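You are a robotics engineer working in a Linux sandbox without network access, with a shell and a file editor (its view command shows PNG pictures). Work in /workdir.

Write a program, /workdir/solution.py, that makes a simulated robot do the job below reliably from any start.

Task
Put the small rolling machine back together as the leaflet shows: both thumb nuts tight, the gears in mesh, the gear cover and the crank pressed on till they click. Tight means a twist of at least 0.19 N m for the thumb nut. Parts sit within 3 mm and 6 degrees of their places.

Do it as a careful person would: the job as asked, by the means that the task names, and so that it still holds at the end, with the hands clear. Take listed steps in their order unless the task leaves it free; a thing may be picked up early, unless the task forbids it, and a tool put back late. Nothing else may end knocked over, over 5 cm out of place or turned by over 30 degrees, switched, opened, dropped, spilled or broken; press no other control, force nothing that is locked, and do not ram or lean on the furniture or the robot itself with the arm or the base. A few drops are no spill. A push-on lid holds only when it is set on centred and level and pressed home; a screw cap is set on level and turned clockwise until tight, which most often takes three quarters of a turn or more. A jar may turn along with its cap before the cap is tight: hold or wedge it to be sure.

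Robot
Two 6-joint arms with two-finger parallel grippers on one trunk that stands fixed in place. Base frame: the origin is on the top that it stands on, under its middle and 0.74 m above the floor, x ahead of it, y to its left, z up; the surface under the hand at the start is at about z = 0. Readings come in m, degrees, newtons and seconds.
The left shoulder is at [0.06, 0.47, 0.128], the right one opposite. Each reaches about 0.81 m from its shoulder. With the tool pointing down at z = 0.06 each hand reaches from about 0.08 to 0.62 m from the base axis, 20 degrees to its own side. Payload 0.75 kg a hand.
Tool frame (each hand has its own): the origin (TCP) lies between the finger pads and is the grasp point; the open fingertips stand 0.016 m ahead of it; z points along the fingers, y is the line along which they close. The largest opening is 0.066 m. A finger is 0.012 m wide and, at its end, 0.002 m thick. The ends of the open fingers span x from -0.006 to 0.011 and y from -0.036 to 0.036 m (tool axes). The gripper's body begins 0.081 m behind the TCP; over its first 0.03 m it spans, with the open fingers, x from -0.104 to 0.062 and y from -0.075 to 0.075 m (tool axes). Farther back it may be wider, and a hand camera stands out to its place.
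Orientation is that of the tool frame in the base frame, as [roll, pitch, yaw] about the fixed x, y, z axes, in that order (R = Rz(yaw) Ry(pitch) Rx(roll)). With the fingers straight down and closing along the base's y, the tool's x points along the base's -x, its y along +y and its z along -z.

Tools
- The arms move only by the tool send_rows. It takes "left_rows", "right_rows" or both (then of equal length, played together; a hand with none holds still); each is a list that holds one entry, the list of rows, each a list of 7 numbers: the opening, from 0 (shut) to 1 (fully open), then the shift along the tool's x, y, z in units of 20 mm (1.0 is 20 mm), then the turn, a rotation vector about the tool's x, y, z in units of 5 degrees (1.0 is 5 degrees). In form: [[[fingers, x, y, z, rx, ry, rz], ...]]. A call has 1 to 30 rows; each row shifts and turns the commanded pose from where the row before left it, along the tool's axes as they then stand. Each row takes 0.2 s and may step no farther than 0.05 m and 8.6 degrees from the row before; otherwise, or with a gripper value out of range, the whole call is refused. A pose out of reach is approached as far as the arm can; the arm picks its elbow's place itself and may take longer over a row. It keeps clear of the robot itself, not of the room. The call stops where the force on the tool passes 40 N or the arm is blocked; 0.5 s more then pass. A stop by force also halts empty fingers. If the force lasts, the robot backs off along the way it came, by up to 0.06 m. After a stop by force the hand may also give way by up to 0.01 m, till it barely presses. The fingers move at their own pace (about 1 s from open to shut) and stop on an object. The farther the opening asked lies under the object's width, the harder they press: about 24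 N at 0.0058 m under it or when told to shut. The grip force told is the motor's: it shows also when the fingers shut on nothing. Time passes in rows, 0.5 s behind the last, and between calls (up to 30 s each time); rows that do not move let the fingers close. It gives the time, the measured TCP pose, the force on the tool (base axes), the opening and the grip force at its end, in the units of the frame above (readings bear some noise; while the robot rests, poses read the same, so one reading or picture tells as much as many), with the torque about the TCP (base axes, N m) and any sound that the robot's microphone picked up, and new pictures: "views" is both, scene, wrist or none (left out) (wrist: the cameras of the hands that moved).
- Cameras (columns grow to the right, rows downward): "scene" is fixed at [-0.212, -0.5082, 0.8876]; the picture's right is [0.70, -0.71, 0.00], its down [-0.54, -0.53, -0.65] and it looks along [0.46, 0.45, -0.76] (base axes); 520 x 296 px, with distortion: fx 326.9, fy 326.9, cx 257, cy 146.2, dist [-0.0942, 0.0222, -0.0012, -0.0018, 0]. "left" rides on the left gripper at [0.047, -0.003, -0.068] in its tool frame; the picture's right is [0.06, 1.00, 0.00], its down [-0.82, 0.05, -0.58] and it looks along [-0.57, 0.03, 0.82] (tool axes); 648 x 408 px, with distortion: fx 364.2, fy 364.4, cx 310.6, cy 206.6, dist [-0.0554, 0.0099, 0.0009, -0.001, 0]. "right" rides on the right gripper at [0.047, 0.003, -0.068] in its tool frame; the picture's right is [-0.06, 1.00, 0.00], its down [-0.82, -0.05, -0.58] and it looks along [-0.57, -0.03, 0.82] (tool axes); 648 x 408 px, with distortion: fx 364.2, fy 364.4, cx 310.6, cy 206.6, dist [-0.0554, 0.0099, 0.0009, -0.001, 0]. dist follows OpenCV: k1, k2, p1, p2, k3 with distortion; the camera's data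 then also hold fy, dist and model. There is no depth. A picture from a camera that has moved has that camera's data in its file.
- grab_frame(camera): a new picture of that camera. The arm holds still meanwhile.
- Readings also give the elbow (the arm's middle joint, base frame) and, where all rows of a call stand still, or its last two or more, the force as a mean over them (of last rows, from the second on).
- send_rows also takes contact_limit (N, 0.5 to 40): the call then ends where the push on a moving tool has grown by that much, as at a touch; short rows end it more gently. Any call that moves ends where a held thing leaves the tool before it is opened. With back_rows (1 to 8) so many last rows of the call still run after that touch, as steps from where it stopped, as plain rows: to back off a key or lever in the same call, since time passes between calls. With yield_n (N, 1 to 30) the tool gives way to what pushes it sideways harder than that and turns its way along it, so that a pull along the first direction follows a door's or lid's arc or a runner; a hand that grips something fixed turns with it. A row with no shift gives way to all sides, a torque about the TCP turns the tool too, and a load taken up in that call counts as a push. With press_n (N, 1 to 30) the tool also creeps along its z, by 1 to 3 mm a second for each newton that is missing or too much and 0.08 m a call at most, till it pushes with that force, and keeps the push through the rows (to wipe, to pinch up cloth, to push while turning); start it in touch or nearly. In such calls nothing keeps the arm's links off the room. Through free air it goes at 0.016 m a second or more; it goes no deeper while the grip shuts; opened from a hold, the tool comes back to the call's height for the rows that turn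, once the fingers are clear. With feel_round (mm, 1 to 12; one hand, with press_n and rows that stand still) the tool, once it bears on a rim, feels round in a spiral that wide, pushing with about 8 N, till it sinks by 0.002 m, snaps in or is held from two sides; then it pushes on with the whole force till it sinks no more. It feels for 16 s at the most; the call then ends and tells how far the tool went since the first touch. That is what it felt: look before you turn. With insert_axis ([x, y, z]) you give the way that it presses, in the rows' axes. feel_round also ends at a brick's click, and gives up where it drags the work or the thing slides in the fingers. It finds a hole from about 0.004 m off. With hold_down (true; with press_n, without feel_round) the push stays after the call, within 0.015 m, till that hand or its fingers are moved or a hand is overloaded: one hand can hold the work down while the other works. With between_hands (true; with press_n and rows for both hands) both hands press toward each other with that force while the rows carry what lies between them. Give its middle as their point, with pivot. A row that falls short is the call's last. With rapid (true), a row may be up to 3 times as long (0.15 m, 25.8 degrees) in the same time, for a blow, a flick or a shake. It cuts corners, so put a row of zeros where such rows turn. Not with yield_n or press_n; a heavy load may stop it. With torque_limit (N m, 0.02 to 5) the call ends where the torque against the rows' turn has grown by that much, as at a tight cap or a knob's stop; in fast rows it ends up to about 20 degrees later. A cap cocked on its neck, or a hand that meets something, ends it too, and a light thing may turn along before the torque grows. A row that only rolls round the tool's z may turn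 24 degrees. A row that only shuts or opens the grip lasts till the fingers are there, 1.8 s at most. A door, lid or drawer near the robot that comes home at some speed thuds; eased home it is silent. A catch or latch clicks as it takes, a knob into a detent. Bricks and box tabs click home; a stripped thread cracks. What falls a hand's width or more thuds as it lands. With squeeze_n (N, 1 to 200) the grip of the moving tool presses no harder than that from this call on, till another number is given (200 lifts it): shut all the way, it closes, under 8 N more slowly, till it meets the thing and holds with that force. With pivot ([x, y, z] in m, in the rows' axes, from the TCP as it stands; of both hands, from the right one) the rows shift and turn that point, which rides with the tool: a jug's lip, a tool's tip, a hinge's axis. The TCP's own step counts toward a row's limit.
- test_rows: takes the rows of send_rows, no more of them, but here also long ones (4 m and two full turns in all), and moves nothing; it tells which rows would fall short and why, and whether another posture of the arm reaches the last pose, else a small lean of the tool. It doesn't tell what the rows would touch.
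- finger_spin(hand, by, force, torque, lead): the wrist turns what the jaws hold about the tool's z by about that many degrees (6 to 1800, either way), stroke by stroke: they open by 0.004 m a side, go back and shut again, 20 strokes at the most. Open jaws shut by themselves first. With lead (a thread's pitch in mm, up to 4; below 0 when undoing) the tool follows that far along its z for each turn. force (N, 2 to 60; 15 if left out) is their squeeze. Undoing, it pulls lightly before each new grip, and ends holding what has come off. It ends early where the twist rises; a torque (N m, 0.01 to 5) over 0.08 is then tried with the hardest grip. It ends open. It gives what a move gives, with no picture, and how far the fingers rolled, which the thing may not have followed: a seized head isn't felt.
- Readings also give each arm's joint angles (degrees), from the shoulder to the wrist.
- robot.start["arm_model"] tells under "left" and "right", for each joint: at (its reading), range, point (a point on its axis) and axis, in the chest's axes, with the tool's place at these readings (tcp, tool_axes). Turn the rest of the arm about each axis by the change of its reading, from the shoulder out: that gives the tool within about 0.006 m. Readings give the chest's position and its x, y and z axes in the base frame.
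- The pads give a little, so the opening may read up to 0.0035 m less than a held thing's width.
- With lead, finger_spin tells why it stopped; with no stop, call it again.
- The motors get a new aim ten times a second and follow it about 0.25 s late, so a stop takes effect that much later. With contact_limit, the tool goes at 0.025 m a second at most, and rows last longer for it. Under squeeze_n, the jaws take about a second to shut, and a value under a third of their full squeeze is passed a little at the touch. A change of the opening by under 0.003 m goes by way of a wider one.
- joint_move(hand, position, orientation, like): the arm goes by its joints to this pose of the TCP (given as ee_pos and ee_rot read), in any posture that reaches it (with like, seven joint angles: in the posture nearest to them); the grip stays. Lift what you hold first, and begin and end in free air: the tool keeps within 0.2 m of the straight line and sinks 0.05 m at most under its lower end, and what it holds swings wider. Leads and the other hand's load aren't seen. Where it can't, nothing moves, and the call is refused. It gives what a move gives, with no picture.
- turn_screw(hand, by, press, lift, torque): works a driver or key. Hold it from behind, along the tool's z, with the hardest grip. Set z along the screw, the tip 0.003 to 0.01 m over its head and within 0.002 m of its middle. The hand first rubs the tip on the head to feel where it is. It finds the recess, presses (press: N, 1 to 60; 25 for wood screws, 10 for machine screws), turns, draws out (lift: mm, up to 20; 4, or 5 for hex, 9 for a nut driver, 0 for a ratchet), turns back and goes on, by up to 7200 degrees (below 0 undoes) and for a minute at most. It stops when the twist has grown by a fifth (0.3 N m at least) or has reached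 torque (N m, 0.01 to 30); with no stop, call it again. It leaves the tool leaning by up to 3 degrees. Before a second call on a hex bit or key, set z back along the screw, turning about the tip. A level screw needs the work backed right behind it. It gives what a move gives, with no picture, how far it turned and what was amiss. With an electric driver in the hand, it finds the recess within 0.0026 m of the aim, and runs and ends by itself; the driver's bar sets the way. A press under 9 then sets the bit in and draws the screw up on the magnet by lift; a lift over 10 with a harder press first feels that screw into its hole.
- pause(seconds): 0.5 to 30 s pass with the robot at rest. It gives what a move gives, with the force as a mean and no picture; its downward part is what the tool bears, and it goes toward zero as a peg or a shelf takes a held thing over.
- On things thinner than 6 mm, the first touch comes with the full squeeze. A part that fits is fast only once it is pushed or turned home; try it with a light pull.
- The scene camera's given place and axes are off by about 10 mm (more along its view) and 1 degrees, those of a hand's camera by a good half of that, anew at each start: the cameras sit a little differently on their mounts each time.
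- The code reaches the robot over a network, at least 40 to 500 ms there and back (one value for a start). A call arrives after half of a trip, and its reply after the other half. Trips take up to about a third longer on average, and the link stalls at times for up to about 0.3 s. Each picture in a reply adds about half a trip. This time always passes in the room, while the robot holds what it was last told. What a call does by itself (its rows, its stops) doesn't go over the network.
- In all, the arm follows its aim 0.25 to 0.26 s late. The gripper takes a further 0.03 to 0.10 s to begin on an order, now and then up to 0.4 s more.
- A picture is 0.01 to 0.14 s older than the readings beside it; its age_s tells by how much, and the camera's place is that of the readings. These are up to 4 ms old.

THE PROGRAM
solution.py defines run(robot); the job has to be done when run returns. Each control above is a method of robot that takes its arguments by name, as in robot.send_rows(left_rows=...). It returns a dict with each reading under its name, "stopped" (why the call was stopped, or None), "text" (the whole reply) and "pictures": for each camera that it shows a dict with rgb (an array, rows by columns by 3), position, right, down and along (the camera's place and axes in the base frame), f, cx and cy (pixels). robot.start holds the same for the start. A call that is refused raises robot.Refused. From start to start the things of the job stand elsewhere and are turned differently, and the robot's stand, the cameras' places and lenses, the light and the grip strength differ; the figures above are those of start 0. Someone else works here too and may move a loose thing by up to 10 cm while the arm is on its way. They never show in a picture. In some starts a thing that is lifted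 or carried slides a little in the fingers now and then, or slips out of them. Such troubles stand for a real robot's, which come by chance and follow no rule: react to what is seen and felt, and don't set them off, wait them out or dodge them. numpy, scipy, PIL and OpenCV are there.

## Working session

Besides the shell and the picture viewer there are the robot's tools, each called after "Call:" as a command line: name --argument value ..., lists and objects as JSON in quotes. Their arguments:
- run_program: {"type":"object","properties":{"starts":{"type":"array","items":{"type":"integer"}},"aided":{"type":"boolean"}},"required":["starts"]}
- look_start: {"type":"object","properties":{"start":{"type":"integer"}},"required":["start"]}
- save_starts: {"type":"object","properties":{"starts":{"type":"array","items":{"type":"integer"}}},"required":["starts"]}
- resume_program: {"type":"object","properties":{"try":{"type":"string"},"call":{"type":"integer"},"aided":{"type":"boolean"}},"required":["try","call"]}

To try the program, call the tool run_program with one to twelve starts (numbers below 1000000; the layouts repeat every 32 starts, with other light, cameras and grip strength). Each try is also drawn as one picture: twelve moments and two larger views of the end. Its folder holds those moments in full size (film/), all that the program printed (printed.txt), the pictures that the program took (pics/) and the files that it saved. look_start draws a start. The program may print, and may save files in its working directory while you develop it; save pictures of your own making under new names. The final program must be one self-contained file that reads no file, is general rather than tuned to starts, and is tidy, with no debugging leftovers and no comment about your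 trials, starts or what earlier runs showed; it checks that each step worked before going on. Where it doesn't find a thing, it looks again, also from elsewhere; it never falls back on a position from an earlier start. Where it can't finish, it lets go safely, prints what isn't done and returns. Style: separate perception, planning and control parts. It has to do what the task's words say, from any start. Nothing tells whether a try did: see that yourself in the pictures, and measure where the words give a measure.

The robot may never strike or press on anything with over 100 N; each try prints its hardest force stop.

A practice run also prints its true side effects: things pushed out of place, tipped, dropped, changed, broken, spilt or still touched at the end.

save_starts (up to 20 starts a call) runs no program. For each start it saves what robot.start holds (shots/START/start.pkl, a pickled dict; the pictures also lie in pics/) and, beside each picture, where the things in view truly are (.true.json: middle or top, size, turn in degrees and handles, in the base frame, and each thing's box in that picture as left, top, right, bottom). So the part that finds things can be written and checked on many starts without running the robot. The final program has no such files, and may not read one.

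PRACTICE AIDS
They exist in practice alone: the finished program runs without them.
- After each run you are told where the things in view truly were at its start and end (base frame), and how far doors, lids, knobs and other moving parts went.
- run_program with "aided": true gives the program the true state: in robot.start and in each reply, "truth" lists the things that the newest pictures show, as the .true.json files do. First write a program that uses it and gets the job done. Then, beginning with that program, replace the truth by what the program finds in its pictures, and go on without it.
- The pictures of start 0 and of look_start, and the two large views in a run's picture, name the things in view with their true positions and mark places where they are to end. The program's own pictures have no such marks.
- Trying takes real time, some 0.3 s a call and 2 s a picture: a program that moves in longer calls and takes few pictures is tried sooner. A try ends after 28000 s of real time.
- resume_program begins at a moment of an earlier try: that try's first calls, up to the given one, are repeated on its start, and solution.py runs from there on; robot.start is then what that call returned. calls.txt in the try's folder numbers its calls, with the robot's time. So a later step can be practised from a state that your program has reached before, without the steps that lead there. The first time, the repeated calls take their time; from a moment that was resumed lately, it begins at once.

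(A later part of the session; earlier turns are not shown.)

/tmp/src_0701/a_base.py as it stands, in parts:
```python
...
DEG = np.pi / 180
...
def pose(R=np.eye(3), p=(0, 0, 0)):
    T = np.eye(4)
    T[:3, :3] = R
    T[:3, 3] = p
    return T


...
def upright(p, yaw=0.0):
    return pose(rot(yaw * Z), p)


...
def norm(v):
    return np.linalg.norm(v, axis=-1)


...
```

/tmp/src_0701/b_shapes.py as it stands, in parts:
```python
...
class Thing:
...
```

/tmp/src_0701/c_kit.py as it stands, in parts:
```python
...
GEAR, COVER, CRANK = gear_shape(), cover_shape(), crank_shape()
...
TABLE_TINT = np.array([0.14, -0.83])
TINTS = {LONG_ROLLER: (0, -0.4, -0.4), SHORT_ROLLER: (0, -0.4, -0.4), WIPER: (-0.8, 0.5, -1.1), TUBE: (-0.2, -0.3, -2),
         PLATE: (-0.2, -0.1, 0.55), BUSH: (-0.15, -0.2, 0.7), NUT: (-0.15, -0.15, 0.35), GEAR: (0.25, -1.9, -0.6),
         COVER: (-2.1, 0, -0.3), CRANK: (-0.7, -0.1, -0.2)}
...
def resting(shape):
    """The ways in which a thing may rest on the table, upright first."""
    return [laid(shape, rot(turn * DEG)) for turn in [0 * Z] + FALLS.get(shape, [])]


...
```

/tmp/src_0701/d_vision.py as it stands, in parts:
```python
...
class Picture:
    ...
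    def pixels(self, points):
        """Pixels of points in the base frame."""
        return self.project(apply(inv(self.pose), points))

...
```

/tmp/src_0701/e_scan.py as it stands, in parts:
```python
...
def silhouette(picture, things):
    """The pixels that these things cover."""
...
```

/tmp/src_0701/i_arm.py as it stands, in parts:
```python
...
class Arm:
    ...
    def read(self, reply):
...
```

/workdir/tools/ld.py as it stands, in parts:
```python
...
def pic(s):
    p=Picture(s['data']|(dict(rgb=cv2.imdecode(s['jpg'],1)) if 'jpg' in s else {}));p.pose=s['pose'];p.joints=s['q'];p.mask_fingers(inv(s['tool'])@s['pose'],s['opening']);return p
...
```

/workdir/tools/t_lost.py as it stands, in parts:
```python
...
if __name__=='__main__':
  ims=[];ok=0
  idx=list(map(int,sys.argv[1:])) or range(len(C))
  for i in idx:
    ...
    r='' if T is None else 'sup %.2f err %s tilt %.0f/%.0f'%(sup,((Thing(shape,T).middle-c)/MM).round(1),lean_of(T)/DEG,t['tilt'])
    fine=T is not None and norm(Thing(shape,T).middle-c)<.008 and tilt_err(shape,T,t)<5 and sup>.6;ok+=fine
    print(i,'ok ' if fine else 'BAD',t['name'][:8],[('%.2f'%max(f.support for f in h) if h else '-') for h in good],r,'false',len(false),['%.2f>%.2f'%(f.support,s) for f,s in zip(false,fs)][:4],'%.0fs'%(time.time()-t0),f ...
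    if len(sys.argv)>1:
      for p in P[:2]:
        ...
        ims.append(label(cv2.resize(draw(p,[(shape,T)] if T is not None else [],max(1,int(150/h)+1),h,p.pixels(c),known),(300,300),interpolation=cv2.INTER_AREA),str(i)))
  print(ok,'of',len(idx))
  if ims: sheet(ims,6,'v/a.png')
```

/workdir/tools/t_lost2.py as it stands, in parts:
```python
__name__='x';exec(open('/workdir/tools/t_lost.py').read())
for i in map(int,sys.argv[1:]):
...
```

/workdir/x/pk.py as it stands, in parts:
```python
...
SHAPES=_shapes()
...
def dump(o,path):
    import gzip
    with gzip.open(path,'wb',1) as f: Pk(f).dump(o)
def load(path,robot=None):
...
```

```bash
cd /workdir && python - <<'E'
s=open('tools/t_lost.py').read()
s=s.replace("ims=[];ok=0","ims=[];ok=0;POSES={}").replace("ok+=fine","ok+=fine;POSES[i]=(fine,T)").replace("  print(ok,'of',len(idx))","  print(ok,'of',len(idx));pickle.dump(POSES,open('v/poses_%d.pkl'%idx[0],'wb'))")
s=s.replace("idx=list(map(int,sys.argv[1:])) or range(len(C))","show=':' not in sys.argv[1];idx=list(map(int,sys.argv[1:])) if show else range(len(C))[slice(*map(int,sys.argv[1].split(':')))]").replace("if len(sys.argv)>1:","if show:")
open('tools/t_lost.py','w').write(s)
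E
(timeout 560 python tools/t_lost.py 0:99:2 > v/lost0a.txt 2>&1 &) ; timeout 560 python tools/t_lost.py 1:99:2 > v/lost0b.txt 2>&1; sleep 15; sort -n v/lost0a.txt v/lost0b.txt | cut -c1-170
```

```text
0 ok  blue wip ['0.85', '0.79', '0.78'] sup 0.78 err [ 1.1  0.4 -0.4] tilt 0/0 false 6 ['0.76>0.00'] 32s
1 ok  blue wip ['-', '0.84', '1.00'] sup 0.73 err [-1.1 -1.2  4.1] tilt 99/100 false 6 ['1.00>0.52'] 28s
2 ok  blue wip ['0.74', '0.72', '0.99'] sup 0.82 err [ 0.1 -0.7 -0.2] tilt 89/90 false 3 ['0.66>0.00'] 32s
3 ok  blue wip ['0.79', '0.86', '0.73'] sup 0.86 err [-0.3 -0.4 -0.8] tilt 89/90 false 12 ['0.53>0.50'] 31s
4 ok  blue wip ['0.89', '0.74', '0.83'] sup 0.82 err [-0.  -0.3 -0.6] tilt 90/90 false 0 [] 17s
5 ok  blue wip ['-', '0.58', '0.62'] sup 0.83 err [0.8 0.3 0.8] tilt 90/90 false 15 ['0.85>0.61'] 27s
6 ok  blue wip ['0.99', '0.93', '1.00'] sup 0.98 err [ 0.6  0.2 -1.7] tilt 90/90 false 9 ['0.62>0.61'] 28s
7 ok  blue wip ['0.86', '0.81', '0.98'] sup 0.82 err [-1.8 -3.4  3.4] tilt 2/0 false 4 ['0.91>0.00'] 29s
8 ok  blue wip ['0.67', '0.98', '1.00'] sup 0.72 err [-2.6 -5.4  3.9] tilt 89/90 false 1 ['0.41>0.00'] 31s
9 ok  brass ge ['0.99', '0.91', '0.94'] sup 0.94 err [0.7 0.8 0.5] tilt 1/0 false 4 ['0.68>0.56'] 12s
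10 ok  brass ge ['1.00', '0.80', '0.93'] sup 0.91 err [0.3 0.9 0.5] tilt 2/0 false 6 ['1.00>0.48'] 9s
11 ok  brass ge ['1.00', '0.98', '0.88'] sup 0.96 err [ 0.6  1.2 -0.1] tilt 0/180 false 9 ['0.99>0.55'] 11s
12 ok  brass ge ['0.99', '0.95', '0.99'] sup 0.98 err [-0.1  0.8  0.3] tilt 1/0 false 8 ['0.95>0.00'] 11s
13 ok  brass ge ['0.99', '0.93', '0.94'] sup 0.97 err [-0.6 -0.7  0.1] tilt 1/0 false 2 ['0.96>0.41'] 10s
14 ok  brass ge ['0.99', '0.97', '0.98'] sup 0.98 err [-0.6 -0.5  0. ] tilt 1/180 false 2 ['0.95>0.46'] 9s
15 ok  brass ge ['1.00', '0.96', '0.84'] sup 0.96 err [0.2 0.4 0.2] tilt 1/0 false 1 ['0.95>0.51'] 11s
16 ok  brass ge ['0.96', '0.89', '0.88'] sup 0.91 err [ 1.   0.2 -0. ] tilt 1/0 false 2 ['0.93>0.55'] 11s
17 ok  brass ge ['0.99', '0.94', '0.97'] sup 0.96 err [-3.5  0.2 -2.5] tilt 2/0 false 2 ['0.61>0.42'] 11s
18 ok  brass ge ['0.85', '0.90', '0.76'] sup 0.85 err [-2.3 -0.8 -1.8] tilt 14/14 false 1 ['1.00>0.00'] 12s
19 ok  crank ['0.45', '0.75', '0.70'] sup 0.69 err [1.2 1.9 1.8] tilt 93/90 false 0 [] 16s
20 ok  crank ['0.73', '0.72', '0.80'] sup 0.65 err [-0.7  0.5  1.5] tilt 69/69 false 5 ['0.67>0.52'] 27s
21 BAD crank ['0.73', '0.63', '0.86'] sup 0.73 err [-0.2 -1.3  2.3] tilt 95/90 false 1 ['0.43>0.48'] 28s
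22 ok  crank ['0.82', '0.69', '0.82'] sup 0.79 err [-0.8 -1.6 -0.2] tilt 2/0 false 6 ['0.81>0.00'] 27s
23 ok  gear cov ['-', '0.71', '0.64'] sup 0.86 err [ 1.4  1.8 -0.7] tilt 154/154 false 1 ['0.42>0.00'] 32s
24 ok  gear cov ['1.00', '1.00', '1.00'] sup 1.00 err [ 0.9  1.1 -0.3] tilt 1/0 false 0 [] 16s
25 ok  gear cov ['-', '0.94', '-'] sup 0.95 err [0.9 0.3 0.3] tilt 180/180 false 0 [] 18s
26 ok  gear cov ['0.65', '0.88', '-'] sup 0.91 err [ 1.1 -0.1  0.3] tilt 180/180 false 1 ['0.44>0.00'] 35s
27 ok  gear cov ['-', '-', '0.84'] sup 0.80 err [-3.2 -1.2 -0.7] tilt 180/178 false 0 [] 16s
28 ok  long rol ['0.48', '0.79', '0.48'] sup 0.63 err [-1.5  1.9 -0.5] tilt 90/90 false 1 ['0.50>0.58'] 16s
29 ok  long rol ['0.73', '0.92', '0.59'] sup 0.77 err [-1.6 -0.5 -0.1] tilt 97/97 false 2 ['0.70>0.00'] 16s
30 ok  long rol ['0.82', '0.75', '-'] sup 0.79 err [ 1.   1.2 -2.1] tilt 1/0 false 2 ['0.75>0.66'] 13s
31 ok  long rol ['0.67', '0.89', '0.55'] sup 0.67 err [-3.6 -5.7  0.1] tilt 88/90 false 0 [] 10s
32 ok  nylon bu ['0.70', '0.75', '0.83'] sup 0.74 err [1.1 0.6 0. ] tilt 88/90 false 6 ['0.72>0.35'] 26s
33 ok  nylon bu ['0.89', '0.96', '1.00'] sup 0.95 err [ 1.8  0.6 -1.2] tilt 0/0 false 2 ['0.58>0.00'] 23s
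34 ok  nylon bu ['0.91', '0.98', '1.00'] sup 0.97 err [-1.5 -1.1 -1.4] tilt 1/0 false 6 ['0.73>0.44'] 25s
35 ok  nylon bu ['0.90', '0.99', '1.00'] sup 0.96 err [-0.  -0.1 -1.8] tilt 1/0 false 3 ['0.44>0.35'] 22s
36 ok  nylon bu ['0.92', '1.00', '1.00'] sup 0.98 err [ 0.6 -0.2 -1.1] tilt 0/0 false 7 ['0.57>0.48'] 25s
37 ok  nylon bu ['0.85', '0.90', '0.79'] sup 0.85 err [ 0.3  0.1 -1.2] tilt 179/180 false 7 ['0.56>0.58'] 23s
38 ok  nylon bu ['0.85', '0.91', '1.00'] sup 0.94 err [ 0.3  0.5 -1.7] tilt 1/0 false 5 ['0.65>0.43'] 26s
39 ok  nylon bu ['0.77', '0.93', '0.46'] sup 0.90 err [ 0.6  0.3 -1.7] tilt 0/0 false 0 [] 13s
40 ok  nylon bu ['0.92', '0.99', '1.00'] sup 0.97 err [ 1.4 -1.1 -1.2] tilt 1/0 false 3 ['0.54>0.44'] 22s
41 ok  nylon bu ['0.92', '0.95', '1.00'] sup 0.96 err [-1.3  0.7 -4.5] tilt 2/0 false 4 ['0.71>0.46'] 26s
42 BAD short ro ['0.67', '0.78', '0.60'] sup 0.60 err [ 1.1  2.8 -2.3] tilt 89/88 false 0 [] 8s
43 ok  short ro ['0.67', '0.71', '0.53'] sup 0.72 err [-1.6  0.3 -3.2] tilt 90/90 false 0 [] 9s
44 BAD short ro ['0.65', '-', '0.59'] sup 0.52 err [ 3.8 -5.3  2.9] tilt 92/90 false 2 ['0.84>0.58'] 15s
45 ok  side pla ['1.00', '0.99', '1.00'] sup 1.00 err [1.3 0.8 0. ] tilt 14/14 false 0 [] 6s
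46 ok  side pla ['0.99', '1.00', '1.00'] sup 1.00 err [-1.   1.1 -0.4] tilt 1/0 false 0 [] 7s
47 ok  side pla ['1.00', '0.99', '1.00'] sup 1.00 err [-0.2  0.1  0.4] tilt 1/180 false 0 [] 7s
48 ok  side pla ['1.00', '1.00', '1.00'] sup 1.00 err [ 1.3  0.  -0.1] tilt 30/30 false 1 ['0.60>0.53'] 9s
49 ok  side pla ['1.00', '0.96', '0.99'] sup 0.98 err [-4.2  0.1 -2.5] tilt 1/0 false 2 ['0.49>0.00'] 12s
50 ok  spacer t ['0.98', '0.74', '-'] sup 0.88 err [ 1.1  0.6 -0.2] tilt 0/0 false 1 ['0.84>0.00'] 13s
51 ok  spacer t ['0.95', '0.89', '-'] sup 0.88 err [ 1.4  1.3 -0.5] tilt 0/0 false 3 ['0.66>0.00'] 11s
52 ok  spacer t ['0.47', '0.82', '0.52'] sup 0.77 err [0.2 0.3 1. ] tilt 89/90 false 2 ['0.55>0.00'] 12s
53 ok  spacer t ['0.84', '0.76', '0.80'] sup 0.80 err [ 0.2  0.5 -0.7] tilt 0/0 false 0 [] 8s
54 ok  spacer t ['0.90', '0.91', '0.88'] sup 0.89 err [ 0.9  0.1 -0.3] tilt 1/0 false 2 ['0.44>0.00'] 15s
55 BAD spacer t ['0.89', '0.90', '0.91'] sup 0.96 err [-41.8 -52.   25.5] tilt 0/0 false 1 ['0.43>0.96'] 14s
56 ok  spacer t ['0.89', '0.82', '0.79'] sup 0.83 err [ 1.3  1.3 -1. ] tilt 0/0 false 2 ['0.64>0.00'] 13s
57 ok  spacer t ['0.95', '0.91', '0.90'] sup 0.87 err [-2.6 -3.5  1.8] tilt 2/0 false 0 [] 8s
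59 ok  thumb nu ['0.87', '0.92', '1.00'] sup 0.93 err [ 0.7  0.8 -1.3] tilt 1/0 false 1 ['0.42>0.40'] 25s
61 ok  thumb nu ['0.87', '0.67', '0.93'] sup 0.89 err [ 0.1  0.3 -2.5] tilt 2/0 false 3 ['0.50>0.45'] 22s
63 ok  thumb nu ['0.79', '0.87', '1.00'] sup 0.90 err [ 0.6  1.2 -0.6] tilt 2/0 false 8 ['0.60>0.00'] 23s
```

```bash
cd /workdir && pkill -f t_lost.py; cat > /tmp/a.py <<'E'
exec(open('/workdir/tools/ld.py').read())
cv2.setNumThreads(1)
import re
# tints of parts in pictures where a fit was logged with the truth at hand
out={}
for d in sorted(glob.glob('runs/055*')+glob.glob('runs/054*')+glob.glob('runs/052*')):
    S=pickle.load(open(d+'/shots.pkl','rb'))
    for s in S:
        if s['tag'] in ('sees',) and s['fits']:
            n,g,T,sp,o=s['fits'][-1];th=Thing(SHAPES[n],T)
            if any(t['name']==n and 'centre' in t and norm(t['centre']-th.middle)<.02 for t in s['truth']):
                p=pic(s);ins=silhouette(p,[th])*p.free>0
                if ins.sum()>30:
                    r,g_,b=np.median(p.light[ins],0)+1e-3;out.setdefault(n,[]).append(np.log([r/g_,b/g_,g_/.25]))
for n,v in out.items():
    v=np.array(v);print(n,len(v),TINTS[SHAPES[n]],'\n',np.percentile(v,[0,3,50,97,100],axis=0).T,'dist to table',np.percentile(norm(v[:,:2]-TABLE_TINT),[0,3,50]))
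S=pickle.load(open('runs/055_start66/shots.pkl','rb'))
for i in (150,161,172,190,200,206,260,273):
    p=pic(S[i]);th=Thing(GEAR,pose(p=[.252,-.169,0])@upright((0,0,0),-100*DEG)@resting(GEAR)[1]);u=p.pixels(th.middle).astype(int)
    w=p.light[u[1]-25:u[1]+25,u[0]-25:u[0]+25]+1e-3;bg=np.log(w[...,2]/w[...,1]);print(i,np.percentile(bg,[1,3,6,10,30,60,95]))
E
python /tmp/a.py
```

```text
long roller 48 (0, -0.4, -0.4) 
 [[-0.27 -0.21 -0.01  0.06  0.07]
 [-0.71 -0.6  -0.37 -0.18 -0.15]
 [-0.65 -0.61 -0.44 -0.21 -0.15]] dist to table [0.21 0.26 0.49]
short roller 56 (0, -0.4, -0.4) 
 [[-0.28 -0.27 -0.06  0.1   0.12]
 [-0.69 -0.6  -0.33 -0.13 -0.12]
 [-0.57 -0.52 -0.34  0.14  0.31]] dist to table [0.14 0.25 0.54]
blue wiper 138 (-0.8, 0.5, -1.1) 
 [[-1.35 -1.29 -0.82 -0.32 -0.27]
 [ 0.05  0.15  0.64  1.05  1.11]
 [-2.22 -1.99 -0.77 -0.04  0.2 ]] dist to table [1.08 1.28 1.74]
spacer tube 112 (-0.2, -0.3, -2) 
 [[-0.4  -0.36 -0.09  0.04  0.05]
 [-0.63 -0.6  -0.47 -0.08 -0.03]
 [-2.94 -2.28 -1.93 -1.54 -1.21]] dist to table [0.24 0.25 0.43]
side plate 72 (-0.2, -0.1, 0.55) 
 [[-0.28 -0.27 -0.25 -0.18  0.05]
 [-0.28 -0.27 -0.11 -0.08 -0.07]
 [-0.11 -0.08  0.49  1.21  1.27]] dist to table [0.64 0.65 0.82]
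nylon bush 64 (-0.15, -0.2, 0.7) 
 [[-0.28 -0.25 -0.2  -0.15 -0.08]
 [-0.29 -0.28 -0.23 -0.15 -0.12]
 [ 0.34  0.69  1.07  1.43  1.53]] dist to table [0.62 0.63 0.69]
thumb nut 109 (-0.15, -0.15, 0.35) 
 [[-0.29 -0.28 -0.21  0.05  0.21]
 [-0.95 -0.48 -0.11 -0.05  0.03]
 [-1.04 -0.63 -0.14  1.46  1.71]] dist to table [0.07 0.38 0.81]
brass gear 72 (0.25, -1.9, -0.6) 
 [[ 0.15  0.15  0.26  0.37  0.38]
 [-2.77 -2.56 -2.26 -1.41 -1.38]
 [-1.58 -1.28 -0.26  0.46  0.5 ]] dist to table [0.55 0.58 1.44]
gear cover 32 (-2.1, 0, -0.3) 
 [[-2.97 -2.95 -2.2  -1.24 -1.15]
 [-0.15 -0.09 -0.01  0.06  0.07]
 [-0.66 -0.62 -0.1   0.13  0.13]] dist to table [1.46 1.57 2.48]
crank 30 (-0.7, -0.1, -0.2) 
 [[-0.58 -0.56 -0.32 -0.21 -0.16]
 [-0.26 -0.23 -0.11 -0.03 -0.01]
 [-0.61 -0.57 -0.27  0.29  0.4 ]] dist to table [0.69 0.73 0.85]
150 [-3.58 -3.22 -2.52 -1.88 -0.87 -0.8  -0.73]
161 [-3.48 -3.11 -2.6  -2.09 -0.9  -0.82 -0.74]
172 [-3.8  -3.72 -3.65 -3.55 -2.61 -0.87 -0.35]
190 [-4.01 -3.42 -3.23 -3.07 -2.14 -0.82 -0.7 ]
200 [-3.86 -3.32 -2.78 -2.11 -0.81 -0.73 -0.66]
206 [-3.64 -3.19 -2.95 -2.67 -0.87 -0.78 -0.66]
260 [-3.39 -3.03 -2.73 -2.41 -0.85 -0.77 -0.69]
273 [-3.38 -3.   -2.58 -2.07 -0.84 -0.78 -0.73]
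```

```bash
cd /workdir && cat tools/sub.py && grep -n "TINTS\|TABLE_TINT\|find_again\|look_for\|leaflet" src/*.py | cut -c1-170; cat tools/t_search.py | head -30; cat src/h_grasp.py
```

```text
def sub(path, old, new, count=1):
    path='/workdir/src/'+path if '/' not in path else path
    s=open(path).read()
    assert s.count(old)==count, (path, old, s.count(old))
    open(path,'w').write(s.replace(old,new))
src/a_base.py:4:planning, and control with the steps of the leaflet.  Lengths are in metres,
src/c_kit.py:86:TABLE_TINT = np.array([0.14, -0.83])
src/c_kit.py:87:TINTS = {LONG_ROLLER: (0, -0.4, -0.4), SHORT_ROLLER: (0, -0.4, -0.4), WIPER: (-0.8, 0.5, -1.1), TUBE: (-0.2, -0.3, -2),
src/d_vision.py:28:    casts, cast = np.log(colours[:, ::2] / colours[:, 1:2]) - TABLE_TINT, np.zeros(2)
src/e_scan.py:101:    if thing.shape not in TINTS:
src/e_scan.py:105:    tint = np.array(TINTS[thing.shape])
src/e_scan.py:291:    """Where the pictures have shown bare table, and what follows for wall, leaflets and clutter."""
src/e_scan.py:334:    def leaflet_front(self):
src/e_scan.py:335:        """For each y, the x at which a leaflet may begin."""
src/e_scan.py:343:        """Points on the leaning leaflets, and over whatever else is not bare table."""
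src/e_scan.py:344:        front = self.leaflet_front()
src/e_scan.py:346:        leaflets = [foot + z * np.array([LEAFLET_LEAN, 0, 1]) for z in np.linspace(0, LEAFLET_HEIGHT, 15)]
src/e_scan.py:351:        return np.vstack(leaflets + [low + z * Z for z in (0.015, 0.04)] + [far + z * Z for z in (0.07, 0.115)])
src/j_crew.py:104:    def look_for(self, shape, near, known, pictures=(), most=40):
src/j_crew.py:135:            machine.pose = flat(self.look_for(machine.shape, machine.middle, bench.things(machine)).pose)
src/k_fetch.py:21:                self.find_again(shape, self.bench.machine.middle)
src/k_fetch.py:106:            self.find_again(shape, part.middle, pictures)
src/k_fetch.py:215:    def find_again(self, shape, near, pictures=()):
src/k_fetch.py:217:        self.bench.parts.append(self.crew.look_for(shape, near, self.bench.things(), pictures))
src/m_job.py:4:# Control: the steps of the leaflet
src/m_job.py:54:                self.fetcher.find_again(step.shape, drop.part.middle)
src/m_job.py:119:            part.pose = self.crew.look_for(part.shape, part.middle, self.bench.things(part), most=6).pose
exec(open('/workdir/tools/ld.py').read())
cv2.setNumThreads(1);ims=[]
for st in map(int,sys.argv[1:]):
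    S=pickle.load(open(f'runs/031_start{st}/shots.pkl','rb'));tr=truths(S)
    P=[pic(s) for s in S[4:] if s['side']=='left'];t0=time.time()
    se=Search(LOOSE,lambda sh:[shift(z=PLATE_REST*(sh is PLATE))])
    for p in P: se.add(p)
    t1=time.time();F=se.found()
    print(st,'t %.1f'%(t1-t0),'miss',[s.name for s in se.missing()],'unsure',[s.name for s in se.missing(.55)],[(f.shape.name[:7],int(min(norm(f.pose[:3,3]-Q[:3,3]) for Q in tr[f.shape.name])/MM)) for f in F])
    G=rack_guesses(P,RACKED);R=tr['long roller'][0]@shift(.06,-.035,-.009);print('   rack',six(inv(R)@G[0]),'t %.1f'%(time.time()-t1))
    for g in G:
        th=[Thing(sh,g@pose(p=np.array(pl)*MM)) for sh,pl in RACKED]+[Thing(RACK,g)];o=[]
        for t in th[:6]:
            p=max(P,key=lambda p:p.shows(t.skin).mean()/norm(p.pose[:3,3]-t.middle)**.3);f=locate(p,t.shape,t.pose,rest_spread(t.shape,t.pose,4,1,1),[x for x in th if x is not t]);o.append(round(f.support,2))
        print('     ',o)
    tm=TableMap();t1=time.time();th=F+[Thing(RACK,G[0])]+[Thing(sh,G[0]@pose(p=np.array(pl)*MM)) for sh,pl in RACKED]
    for s in S[4:]: tm.add(pic(s),th)
    tm.clear(th);ob=tm.obstacles();print('   wall',tm.wall(),len(ob),'t %.1f'%(time.time()-t1))
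    im=np.dstack([0*tm.wood,tm.bare*200,(~tm.bare)*(tm.seen>.5)*200]).astype(np.uint8)
    for q in ob[(ob[:,2]<.016)]: im[int((q[0]+.2)/.004+.5),int((q[1]+.8)/.004+.5)]=255
    ims.append(label(im[::-1,::-1],str(st)))
sheet(ims,4,'v/a.png')


# ---------------------------------------------------------------------------
# Planning: grips that suit both where a part waits and where it goes
# ---------------------------------------------------------------------------

PAD, EYE = np.array([[1, 0, 9], [47, 0, -68]]) * MM
TIP_ENDS, TIP_ROOM = (np.array([[back, 0, 16], [9.5, 0, 16]]) * MM for back in (-2, -5))
TILTS = np.array([0] + [sign * tilt for tilt in (*range(6, 42, 3), *range(42, 180, 6)) for sign in (1, -1)]) * DEG
STEEPEST, STROKE_STEP, SPARE, RELEASE = 61 * DEG, 15 * DEG, 12 * MM, 9 * MM


@dataclass
class Grip:
    pinch: Pinch
    tool: np.ndarray         # in the part's frame
    symmetry: np.ndarray     # the turn of the waiting part's frame that this is meant for


def tool_on(pinch, turn, tilt, pad):
    return pose(rot(turn * DEG), pinch.middle * MM * Z) @ tool_frame((0, 0, 0), 0, tilt) @ shift(-pad * MM, 0, -PAD[2])


def raised(tool, up, least, ends=TIP_ENDS):
    """A tool moved up as far as it takes for its fingertips to be at a height."""
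    return pose(p=up * max(0, least - (apply(tool, ends) @ up).min())) @ tool


def over_ground(tool, thing):
    """A grip on a thing, moved up so that the fingertips clear what the thing rests on."""
    ground = thing.heights[0] * (thing.heights[0] > 16 * MM and thing.shape is not PLATE)
    return raised(tool, thing.pose[2, :3], ground + MM - thing.pose[2, 3])


def hand_on(pinch):
    """The room that a hand takes as it holds a part and lets go of it."""
    return hand_shape(pinch.width, RELEASE / MM)


def clearing(thing, tool):
    """How far a tool rises from a thing until it is clear of it."""
    return thing.heights[1] - apply(tool, TIP_ROOM)[:, 2].min() + 14 * MM


def way_up(tool):
    """The steepest way along which the fingers slide off what they hold."""
    return unit(Z - tool[2, 1] * tool[:3, 1])


def attitude_cost(tool):
    """A cost for a tool that does not point straight down, or does not close level."""
    tilt, slope = np.pi - lean_of(tool), np.pi / 2 - arc(abs(tool[2, 1]))
    return tilt + 3 * slope if tilt < STEEPEST and slope < 35 * DEG else np.inf


def blindness(shape, tool, tilt):
    """A cost for a grip in which a large part hides its place from the camera, or a wiper shows only its end."""
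    hiding = np.clip(-tilt, 0, 0.6) ** 2 * (is_tall(shape) or shape is PLATE)
    end_on = max(0, 1 - shape.distance(apply(tool, [EYE]) * [1, 1, 0] + 0.05 * Z)[0] / (6 * MM)) * (shape is WIPER)
    return 8 * hiding + 3 * end_on


def column_cost(space, T, rise, wanted):
    """The cost of moving the tool up and down over a pose."""
    joints = [space.chain.joints_for(pose(p=h * way_up(T)) @ T) for h in (0, rise / 2, rise)]
    if any(q is None for q in joints) or np.abs(joints[0] - joints[-1]).max() > 70 * DEG:
        return np.inf
    least = np.inf
    for q in joints:
        least = min(least, space.gap(q, table=False))
        if least < 0.5 * MM:
            return np.inf
    return max(map(strain, joints)) + 3 * max(0, 1 - least / wanted) ** 2


def softness(chain, T):
    """A cost for fine work far out, where the arm gives way."""
    return (norm((T[:3, 3] - chain.shoulder)[:2]) / 0.52) ** 6


def place_options(space, shape, tool, goal):
    """(cost, pose) of a gripped part at its goal, in all its like-looking turns, the best first."""
    options = []
    for fall in goal.falls:
        for T in (shift(z=fall) @ goal.pose @ spin for spin in shape.spins):
            if attitude_cost(T @ tool) < np.inf and abs((T @ tool)[2, 1]) < 0.2:
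                rise = max(goal.rise - fall, clearing(Thing(shape, T), T @ tool))
                options.append((column_cost(space, T @ tool, rise, 6 * MM) + fall / 0.02, T))
        if any(cost < 3 for cost, _ in options):
            break
    return sorted((option for option in options if option[0] < np.inf), key=lambda option: option[0])


def passes(shape, pinch, tool, up):
    """Whether the hand gets down to a grip without meeting other portions of the part."""
    skin = apply(inv(tool), np.vstack([shape.skin - h * up for h in (0, 0.01, 0.025)]))
    return hand_shape(pinch.width + 4).distance(skin).min() > -0.5 * MM


class GripPlanner:
    """Finds the grips with which one arm can carry one part from berth to berth, unlike those already tried."""

    def __init__(self, space, shape, tried=()):
        self.shape, self.chain, self.tried, self.known = shape, space.chain, tried, {}
        self.spaces = {pinch: space.with_hand(hand_on(pinch)) for pinch in PINCHES[shape]}
        self.tools = [(pinch, tilt, tool_on(pinch, turn, tilt, pad)) for pinch in PINCHES[shape]
                      for turn in pinch.turns for tilt in TILTS for pad in pinch.pads]

    def drafts(self, source, goal):
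        """(cost of the attitudes, pinch, tool, symmetries at the source) of the grips worth a closer look."""
        shape = self.shape
        for pinch, tilt, tool in self.tools:
            end = min((goal.pose @ spin for spin in shape.spins[::len(shape.spins) // 2 or 1]),
                      key=lambda T: attitude_cost(T @ tool))
            if attitude_cost(end @ tool) == np.inf or abs((end @ tool)[2, 1]) > 0.2:
                continue
            starts = [(attitude_cost(source.pose @ turn @ tool), turn) for turn in shape.symmetries]
            least = min(cost for cost, _ in starts)
            if least < np.inf:
                tool = raised(tool, Z, pinch.tips * MM, TIP_ROOM) if lean_of(end) < 10 * DEG else tool
                cost = least + attitude_cost(end @ tool) + blindness(shape, tool, tilt) + 0.5 * PINCHES[shape].index(pinch)
                turns = [(start - least, turn) for start, turn in starts if start < least + 0.7]
                yield cost, pinch, over_ground(tool, Thing(shape, end)), turns

    def dislike(self, T):
        scale = sigmas(30, 30, 30, 25, 25, 25)
        return sum(3 * np.exp(-norm(untwist(inv(other) @ T) / scale) ** 2) for other in self.tried)

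    def cost_at(self, goal, pinch, tool):
        key = goal, pinch, tool.round(4).tobytes()
            self.known[key] = min([cost for cost, _ in place_options(self.spaces[pinch], self.shape, tool, goal)] + [np.inf])

    def plan(self, source, goal, most=np.inf):
        """(cost, grip) of the best grip; the cost is endless if there is none for less than the most."""
        best, least = None, most
        reach = softness(self.chain, goal.pose) + 0.45 * softness(self.chain, source.pose)
        for fixed, pinch, draft, starts in sorted(self.drafts(source, goal), key=lambda draft: draft[0]):
            if reach + fixed > least:
                break
            options = []
            for extra, turn in starts:
                part = Thing(self.shape, source.pose @ turn)
                tool = over_ground(draft, part)
                rise = max(source.rise, clearing(part, part.pose @ tool))
                extra += self.dislike(part.pose @ tool) + column_cost(self.spaces[pinch], part.pose @ tool, rise, 10 * MM)
                options.append((extra, tool, turn))
            cost, tool, turn = min(options, key=lambda option: option[0])
            if reach + fixed + cost < least and passes(self.shape, pinch, tool, (source.pose @ turn)[2, :3]):
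                cost += reach + fixed + self.cost_at(goal, pinch, tool)
                if cost < least:
                    best, least = Grip(pinch, tool, turn), cost
        return (least, best) if best else (np.inf, None)


def table_berths(room, shape, rest, farness):
    """Berths on free table in which a part rests like this, at up to six places, the least far first."""
    spots = sheet_of(np.arange(0.11, 0.45, 0.02), np.arange(-0.26, 0.45, 0.02)).reshape(-1, 3)
    yaws = np.arange(0, 2 * np.pi if lean_of(rest) > DEG else shape.period or DEG, 30 * DEG)
    turned_rests = [upright((0, 0, 0), yaw) @ rest for yaw in yaws]
    gaps = np.array([room(spots[:, None] + apply(T, shape.skin[::2])).min(1) for T in turned_rests]).T
    costs = np.array([farness(pose(p=spot)) for spot in spots]) + 2 * np.maximum(0, 1 - gaps.max(1) / 0.04) ** 2
    for _ in range(6):
        k = costs.argmin()
        yield [Berth(pose(p=spots[k]) @ T) for T, gap in zip(turned_rests, gaps[k]) if gap > 10 * MM]
        costs[norm(spots - spots[k]) < 0.05] = np.inf


def plan_relay(planners, source, goal, room):
    """(cost, index of the planner, berth) for laying a part where, and as, it can be gripped better.

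    A berth from which no grip leads to the goal will do if the part lies nearer to upright in it,
    or at worst if it can be stood up from there.
    """
    shape, best = planners[0].shape, (np.inf, 0, None)
    angle, fallen, _ = nearest_rest(Thing(shape, source.pose))
    takers = sorted(planners, key=lambda planner: softness(planner.chain, goal.pose))

    def farness(T):
        return softness(takers[0].chain, T) + min(softness(planner.chain, T) + softness(planner.chain, source.pose)
                                                  for planner in planners)

    def prospect(berth, index, most):
        if index < fallen or angle > 5 * DEG:
            most = min(most, 20 + 5 * index + farness(berth.pose))
        for taker in takers:
            most = min(most, taker.plan(berth, goal, most)[0])
        for taker, yaw in itertools.product(takers, (0, np.pi) if index == fallen > 0 and most > 40 else ()):
            most = min(most, 40 + taker.plan(berth, Berth(flat(berth.pose) @ pose(rot(yaw * Z))), most - 40)[0])
        return most

    for index, rest in enumerate(resting(shape)[:max(fallen + 1, 2)]):
        wobble = {LONG_ROLLER: 6, SHORT_ROLLER: 6, WIPER: 5, TUBE: 1}.get(shape, 0) if index == 0 else 0.5
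        if not any(planners[0].drafts(source, Berth(rest))):
            continue
        for tried, berths in enumerate(table_berths(room, shape, rest, farness)):
            if best[0] < wobble + 2.5 + 0.6 * tried + np.pi * (fallen > 0):
                break
            for berth in berths:
                onward = wobble + prospect(berth, index, best[0] - wobble)
                for k, giver in enumerate(planners):
                    if onward < best[0] - 0.01:
                        cost = onward + giver.plan(source, berth, best[0] - onward)[0]
                        best = (cost, k, berth) if cost < best[0] else best
    return best


def plan_inspection(space, preview, machine, spread, point, hover):
    """Lookouts from which the camera sees the machine past the load, each with its height over the hover."""
    home, options, given = space.chain.joints_for(hover), [], []
    if home is None:
        raise Trouble("the machine is out of reach")
    offsets = [np.zeros(3)] + [r * np.array([np.cos(a), np.sin(a), 0])
                               for r in (0.03, 0.05, 0.08, 0.12, 0.17) for a in (np.arange(8) * np.pi / 4)]
    for rise, offset in itertools.product((0, 0.025, 0.055), offsets):
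        T = pose(p=machine.pose[:3, :3] @ offset + rise * Z) @ hover
        q = space.chain.joints_for(T)
        if q is not None and np.abs(q - home).max() < 50 * DEG:
            doubt, count = doubt_left(preview(q), machine, spread, point, [Thing(space.load.shape, T @ space.load.pose)])
            cost = doubt / (0.25 * MM) + 3 * max(0, 1 - count / 90) + (norm(offset) + rise) / 0.08 + strain(q)
            options.append((cost + 2 * (space.load.shape is WIPER and abs(offset[1]) < 0.02), T, rise))
    for cost, T, rise in sorted(options, key=lambda option: option[0]):
        if any(norm(T[:3, 3] - other) < 0.05 for other in given):
            continue
        joints = [space.chain.joints_for(blend(T, shift(z=rise) @ hover, t)) for t in np.arange(7) / 6]
        if all(q is not None and space.gap(q) > wanted * MM for q, wanted in zip(joints, (6, 2, 1, 0, 0, -0.5, -0.5))):
            say("inspection", (T - hover)[:3, 3] / MM @ machine.pose[:3, :3], "cost %.2f" % cost)  #dev
            given.append(T[:3, 3])
            yield T, rise
    yield hover, 0.0


def plan_stroke(space, nut):
    """(cost, grips) for the longest clockwise turn of a nut; the grips are in the nut's frame."""
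    best = np.inf, None
    turns = -np.arange(24) * STROKE_STEP / DEG
    for tilt in TILTS[np.abs(TILTS) < 50 * DEG]:
        fixed = 3 * abs(tilt) + softness(space.chain, nut)
        if best[0] < fixed + 1:
            break
        grips = [raised(tool_on(PINCHES[NUT][0], turn * Z, tilt, 0), Z, 9.5 * MM, TIP_ROOM) for turn in turns]
        joints = [space.chain.joints_for(nut @ grip) for grip in grips]
        free = [q is not None and np.all(np.minimum(q - Chain.LOW, Chain.HIGH - q) > 2 * DEG)
                and space.gap(q) > 2.5 * MM for q in joints]
        for first in np.flatnonzero(free):
            run = [first]
            while len(run) < 23 and free[(run[-1] + 1) % 24] \
                    and np.abs(joints[(run[-1] + 1) % 24] - joints[run[-1]]).max() < 45 * DEG:
                run.append((run[-1] + 1) % 24)
            cost = fixed + 20 / max(len(run) - 1, 0.01)
            if len(run) > 4 and cost < best[0] and column_cost(space, nut @ grips[first], 0.035, 6 * MM) < np.inf:
                best = cost, [grips[k] for k in run]
    return best


def plan_nudge(space, machine, side):
    """(cost, poses) on which shut fingertips reach in beside a wiper that leans outward and push it upright."""
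    best = np.inf, None
    for yaw, tilt, height in itertools.product((90, -90, 75, -75, 105, -105), (35, -35, 45, -45, 60, -60, 75, -75), (80, 62)):
        face = np.sign(yaw * tilt)
        T = tool_frame((0, 0, 0), yaw * DEG, tilt * DEG) @ shift(-(8.7 if tilt > 0 else -1.2) * MM, 0, -16 * MM)
        poses = [machine @ pose(p=np.array([side * (SLOT_X + x), face * y, height]) * MM) @ T
                 for x, y in ((12, 55), (12, 6), (4.3, 6))]
        joints = [space.chain.joints_for(T) for T in poses]
        if all(q is not None and space.gap(q) > gap * MM for q, gap in zip(joints, (10, 1, -4))):
            cost = max(map(strain, joints)) + softness(space.chain, machine) + (abs(tilt) + abs(abs(yaw) - 90) * 3 - height) / 90
            best = min(best, (cost, poses), key=lambda option: option[0])
    return best


def cramp(space, room, points):
    """A cost for points on the table that a hand finds hard to get at."""
    low = 1 - np.minimum(room(points[None]) / 0.035, 1)
    high = 1 - np.minimum(space.tree.query(points * [1, 1, 0] + 0.1 * Z, distance_upper_bound=0.13)[0] / 0.13, 1)
    spot = points.mean(0)
    return np.mean(low ** 2 + high) + 0.3 * softness(space.chain, pose(p=np.abs(spot) * [1, space.chain.sign, 0]))


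def plan_shove(space, part, room):
    """(cost, first pose, shift) of shut fingertips that push a fallen part to where it is less cramped."""
    skin, ground = part.skin, part.heights[0]
    foot = skin[skin[:, 2] < ground + 0.02] * [1, 1, 0]
    leeway = min(space.tree.query(skin)[0].min(), 6 * MM) - 1.5 * MM
    ways, best = [], (cramp(space, room, skin) - 0.02, None, None)
    for heading in np.arange(24) * 15 * DEG:
        way = rot(heading * Z)[:, 0]
        for length in np.arange(1, 15) * 5 * MM:
            if space.tree.query(skin + length * way)[0].min() < leeway:
                break
            if round(length / MM) % 15 == 10:
                ways.append((cramp(space, room, skin + length * way), heading, length))
    for cost, heading, length in sorted(ways):
        way = rot(heading * Z)[:, 0]
        along, across, _ = ((foot - foot.mean(0)) @ rot(heading * Z)).T
        start = foot.mean(0) + (along[np.abs(across) < 9 * MM].min(initial=0) - 10 * MM) * way
        for tilt, turn in itertools.product((0, 20, -20, 40, -40, 58, -58), (90, -90, 0, 180, 45, -45, 135, -135)):
            if cost + abs(tilt) / 500 >= best[0]:
                break
            first = tool_frame(start, heading + turn * DEG, tilt * DEG) @ pose(p=-TIP_ENDS.mean(0))
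            first = raised(first, Z, max(ground, 0) + 1.5 * MM)
            push = (length + 7 * MM) * way
            if all(column_cost(space, pose(p=t * push) @ first, 0.04, 5 * MM) < 3.5 for t in (0, 1, 0.5)) \
                    and space.hand.distance(apply(inv(first), np.vstack([skin, skin - 0.02 * Z]))).min() > 1.5 * MM:
                best = cost + abs(tilt) / 500, first, push
    return best if best[1] is not None else (np.inf, None, None)
```

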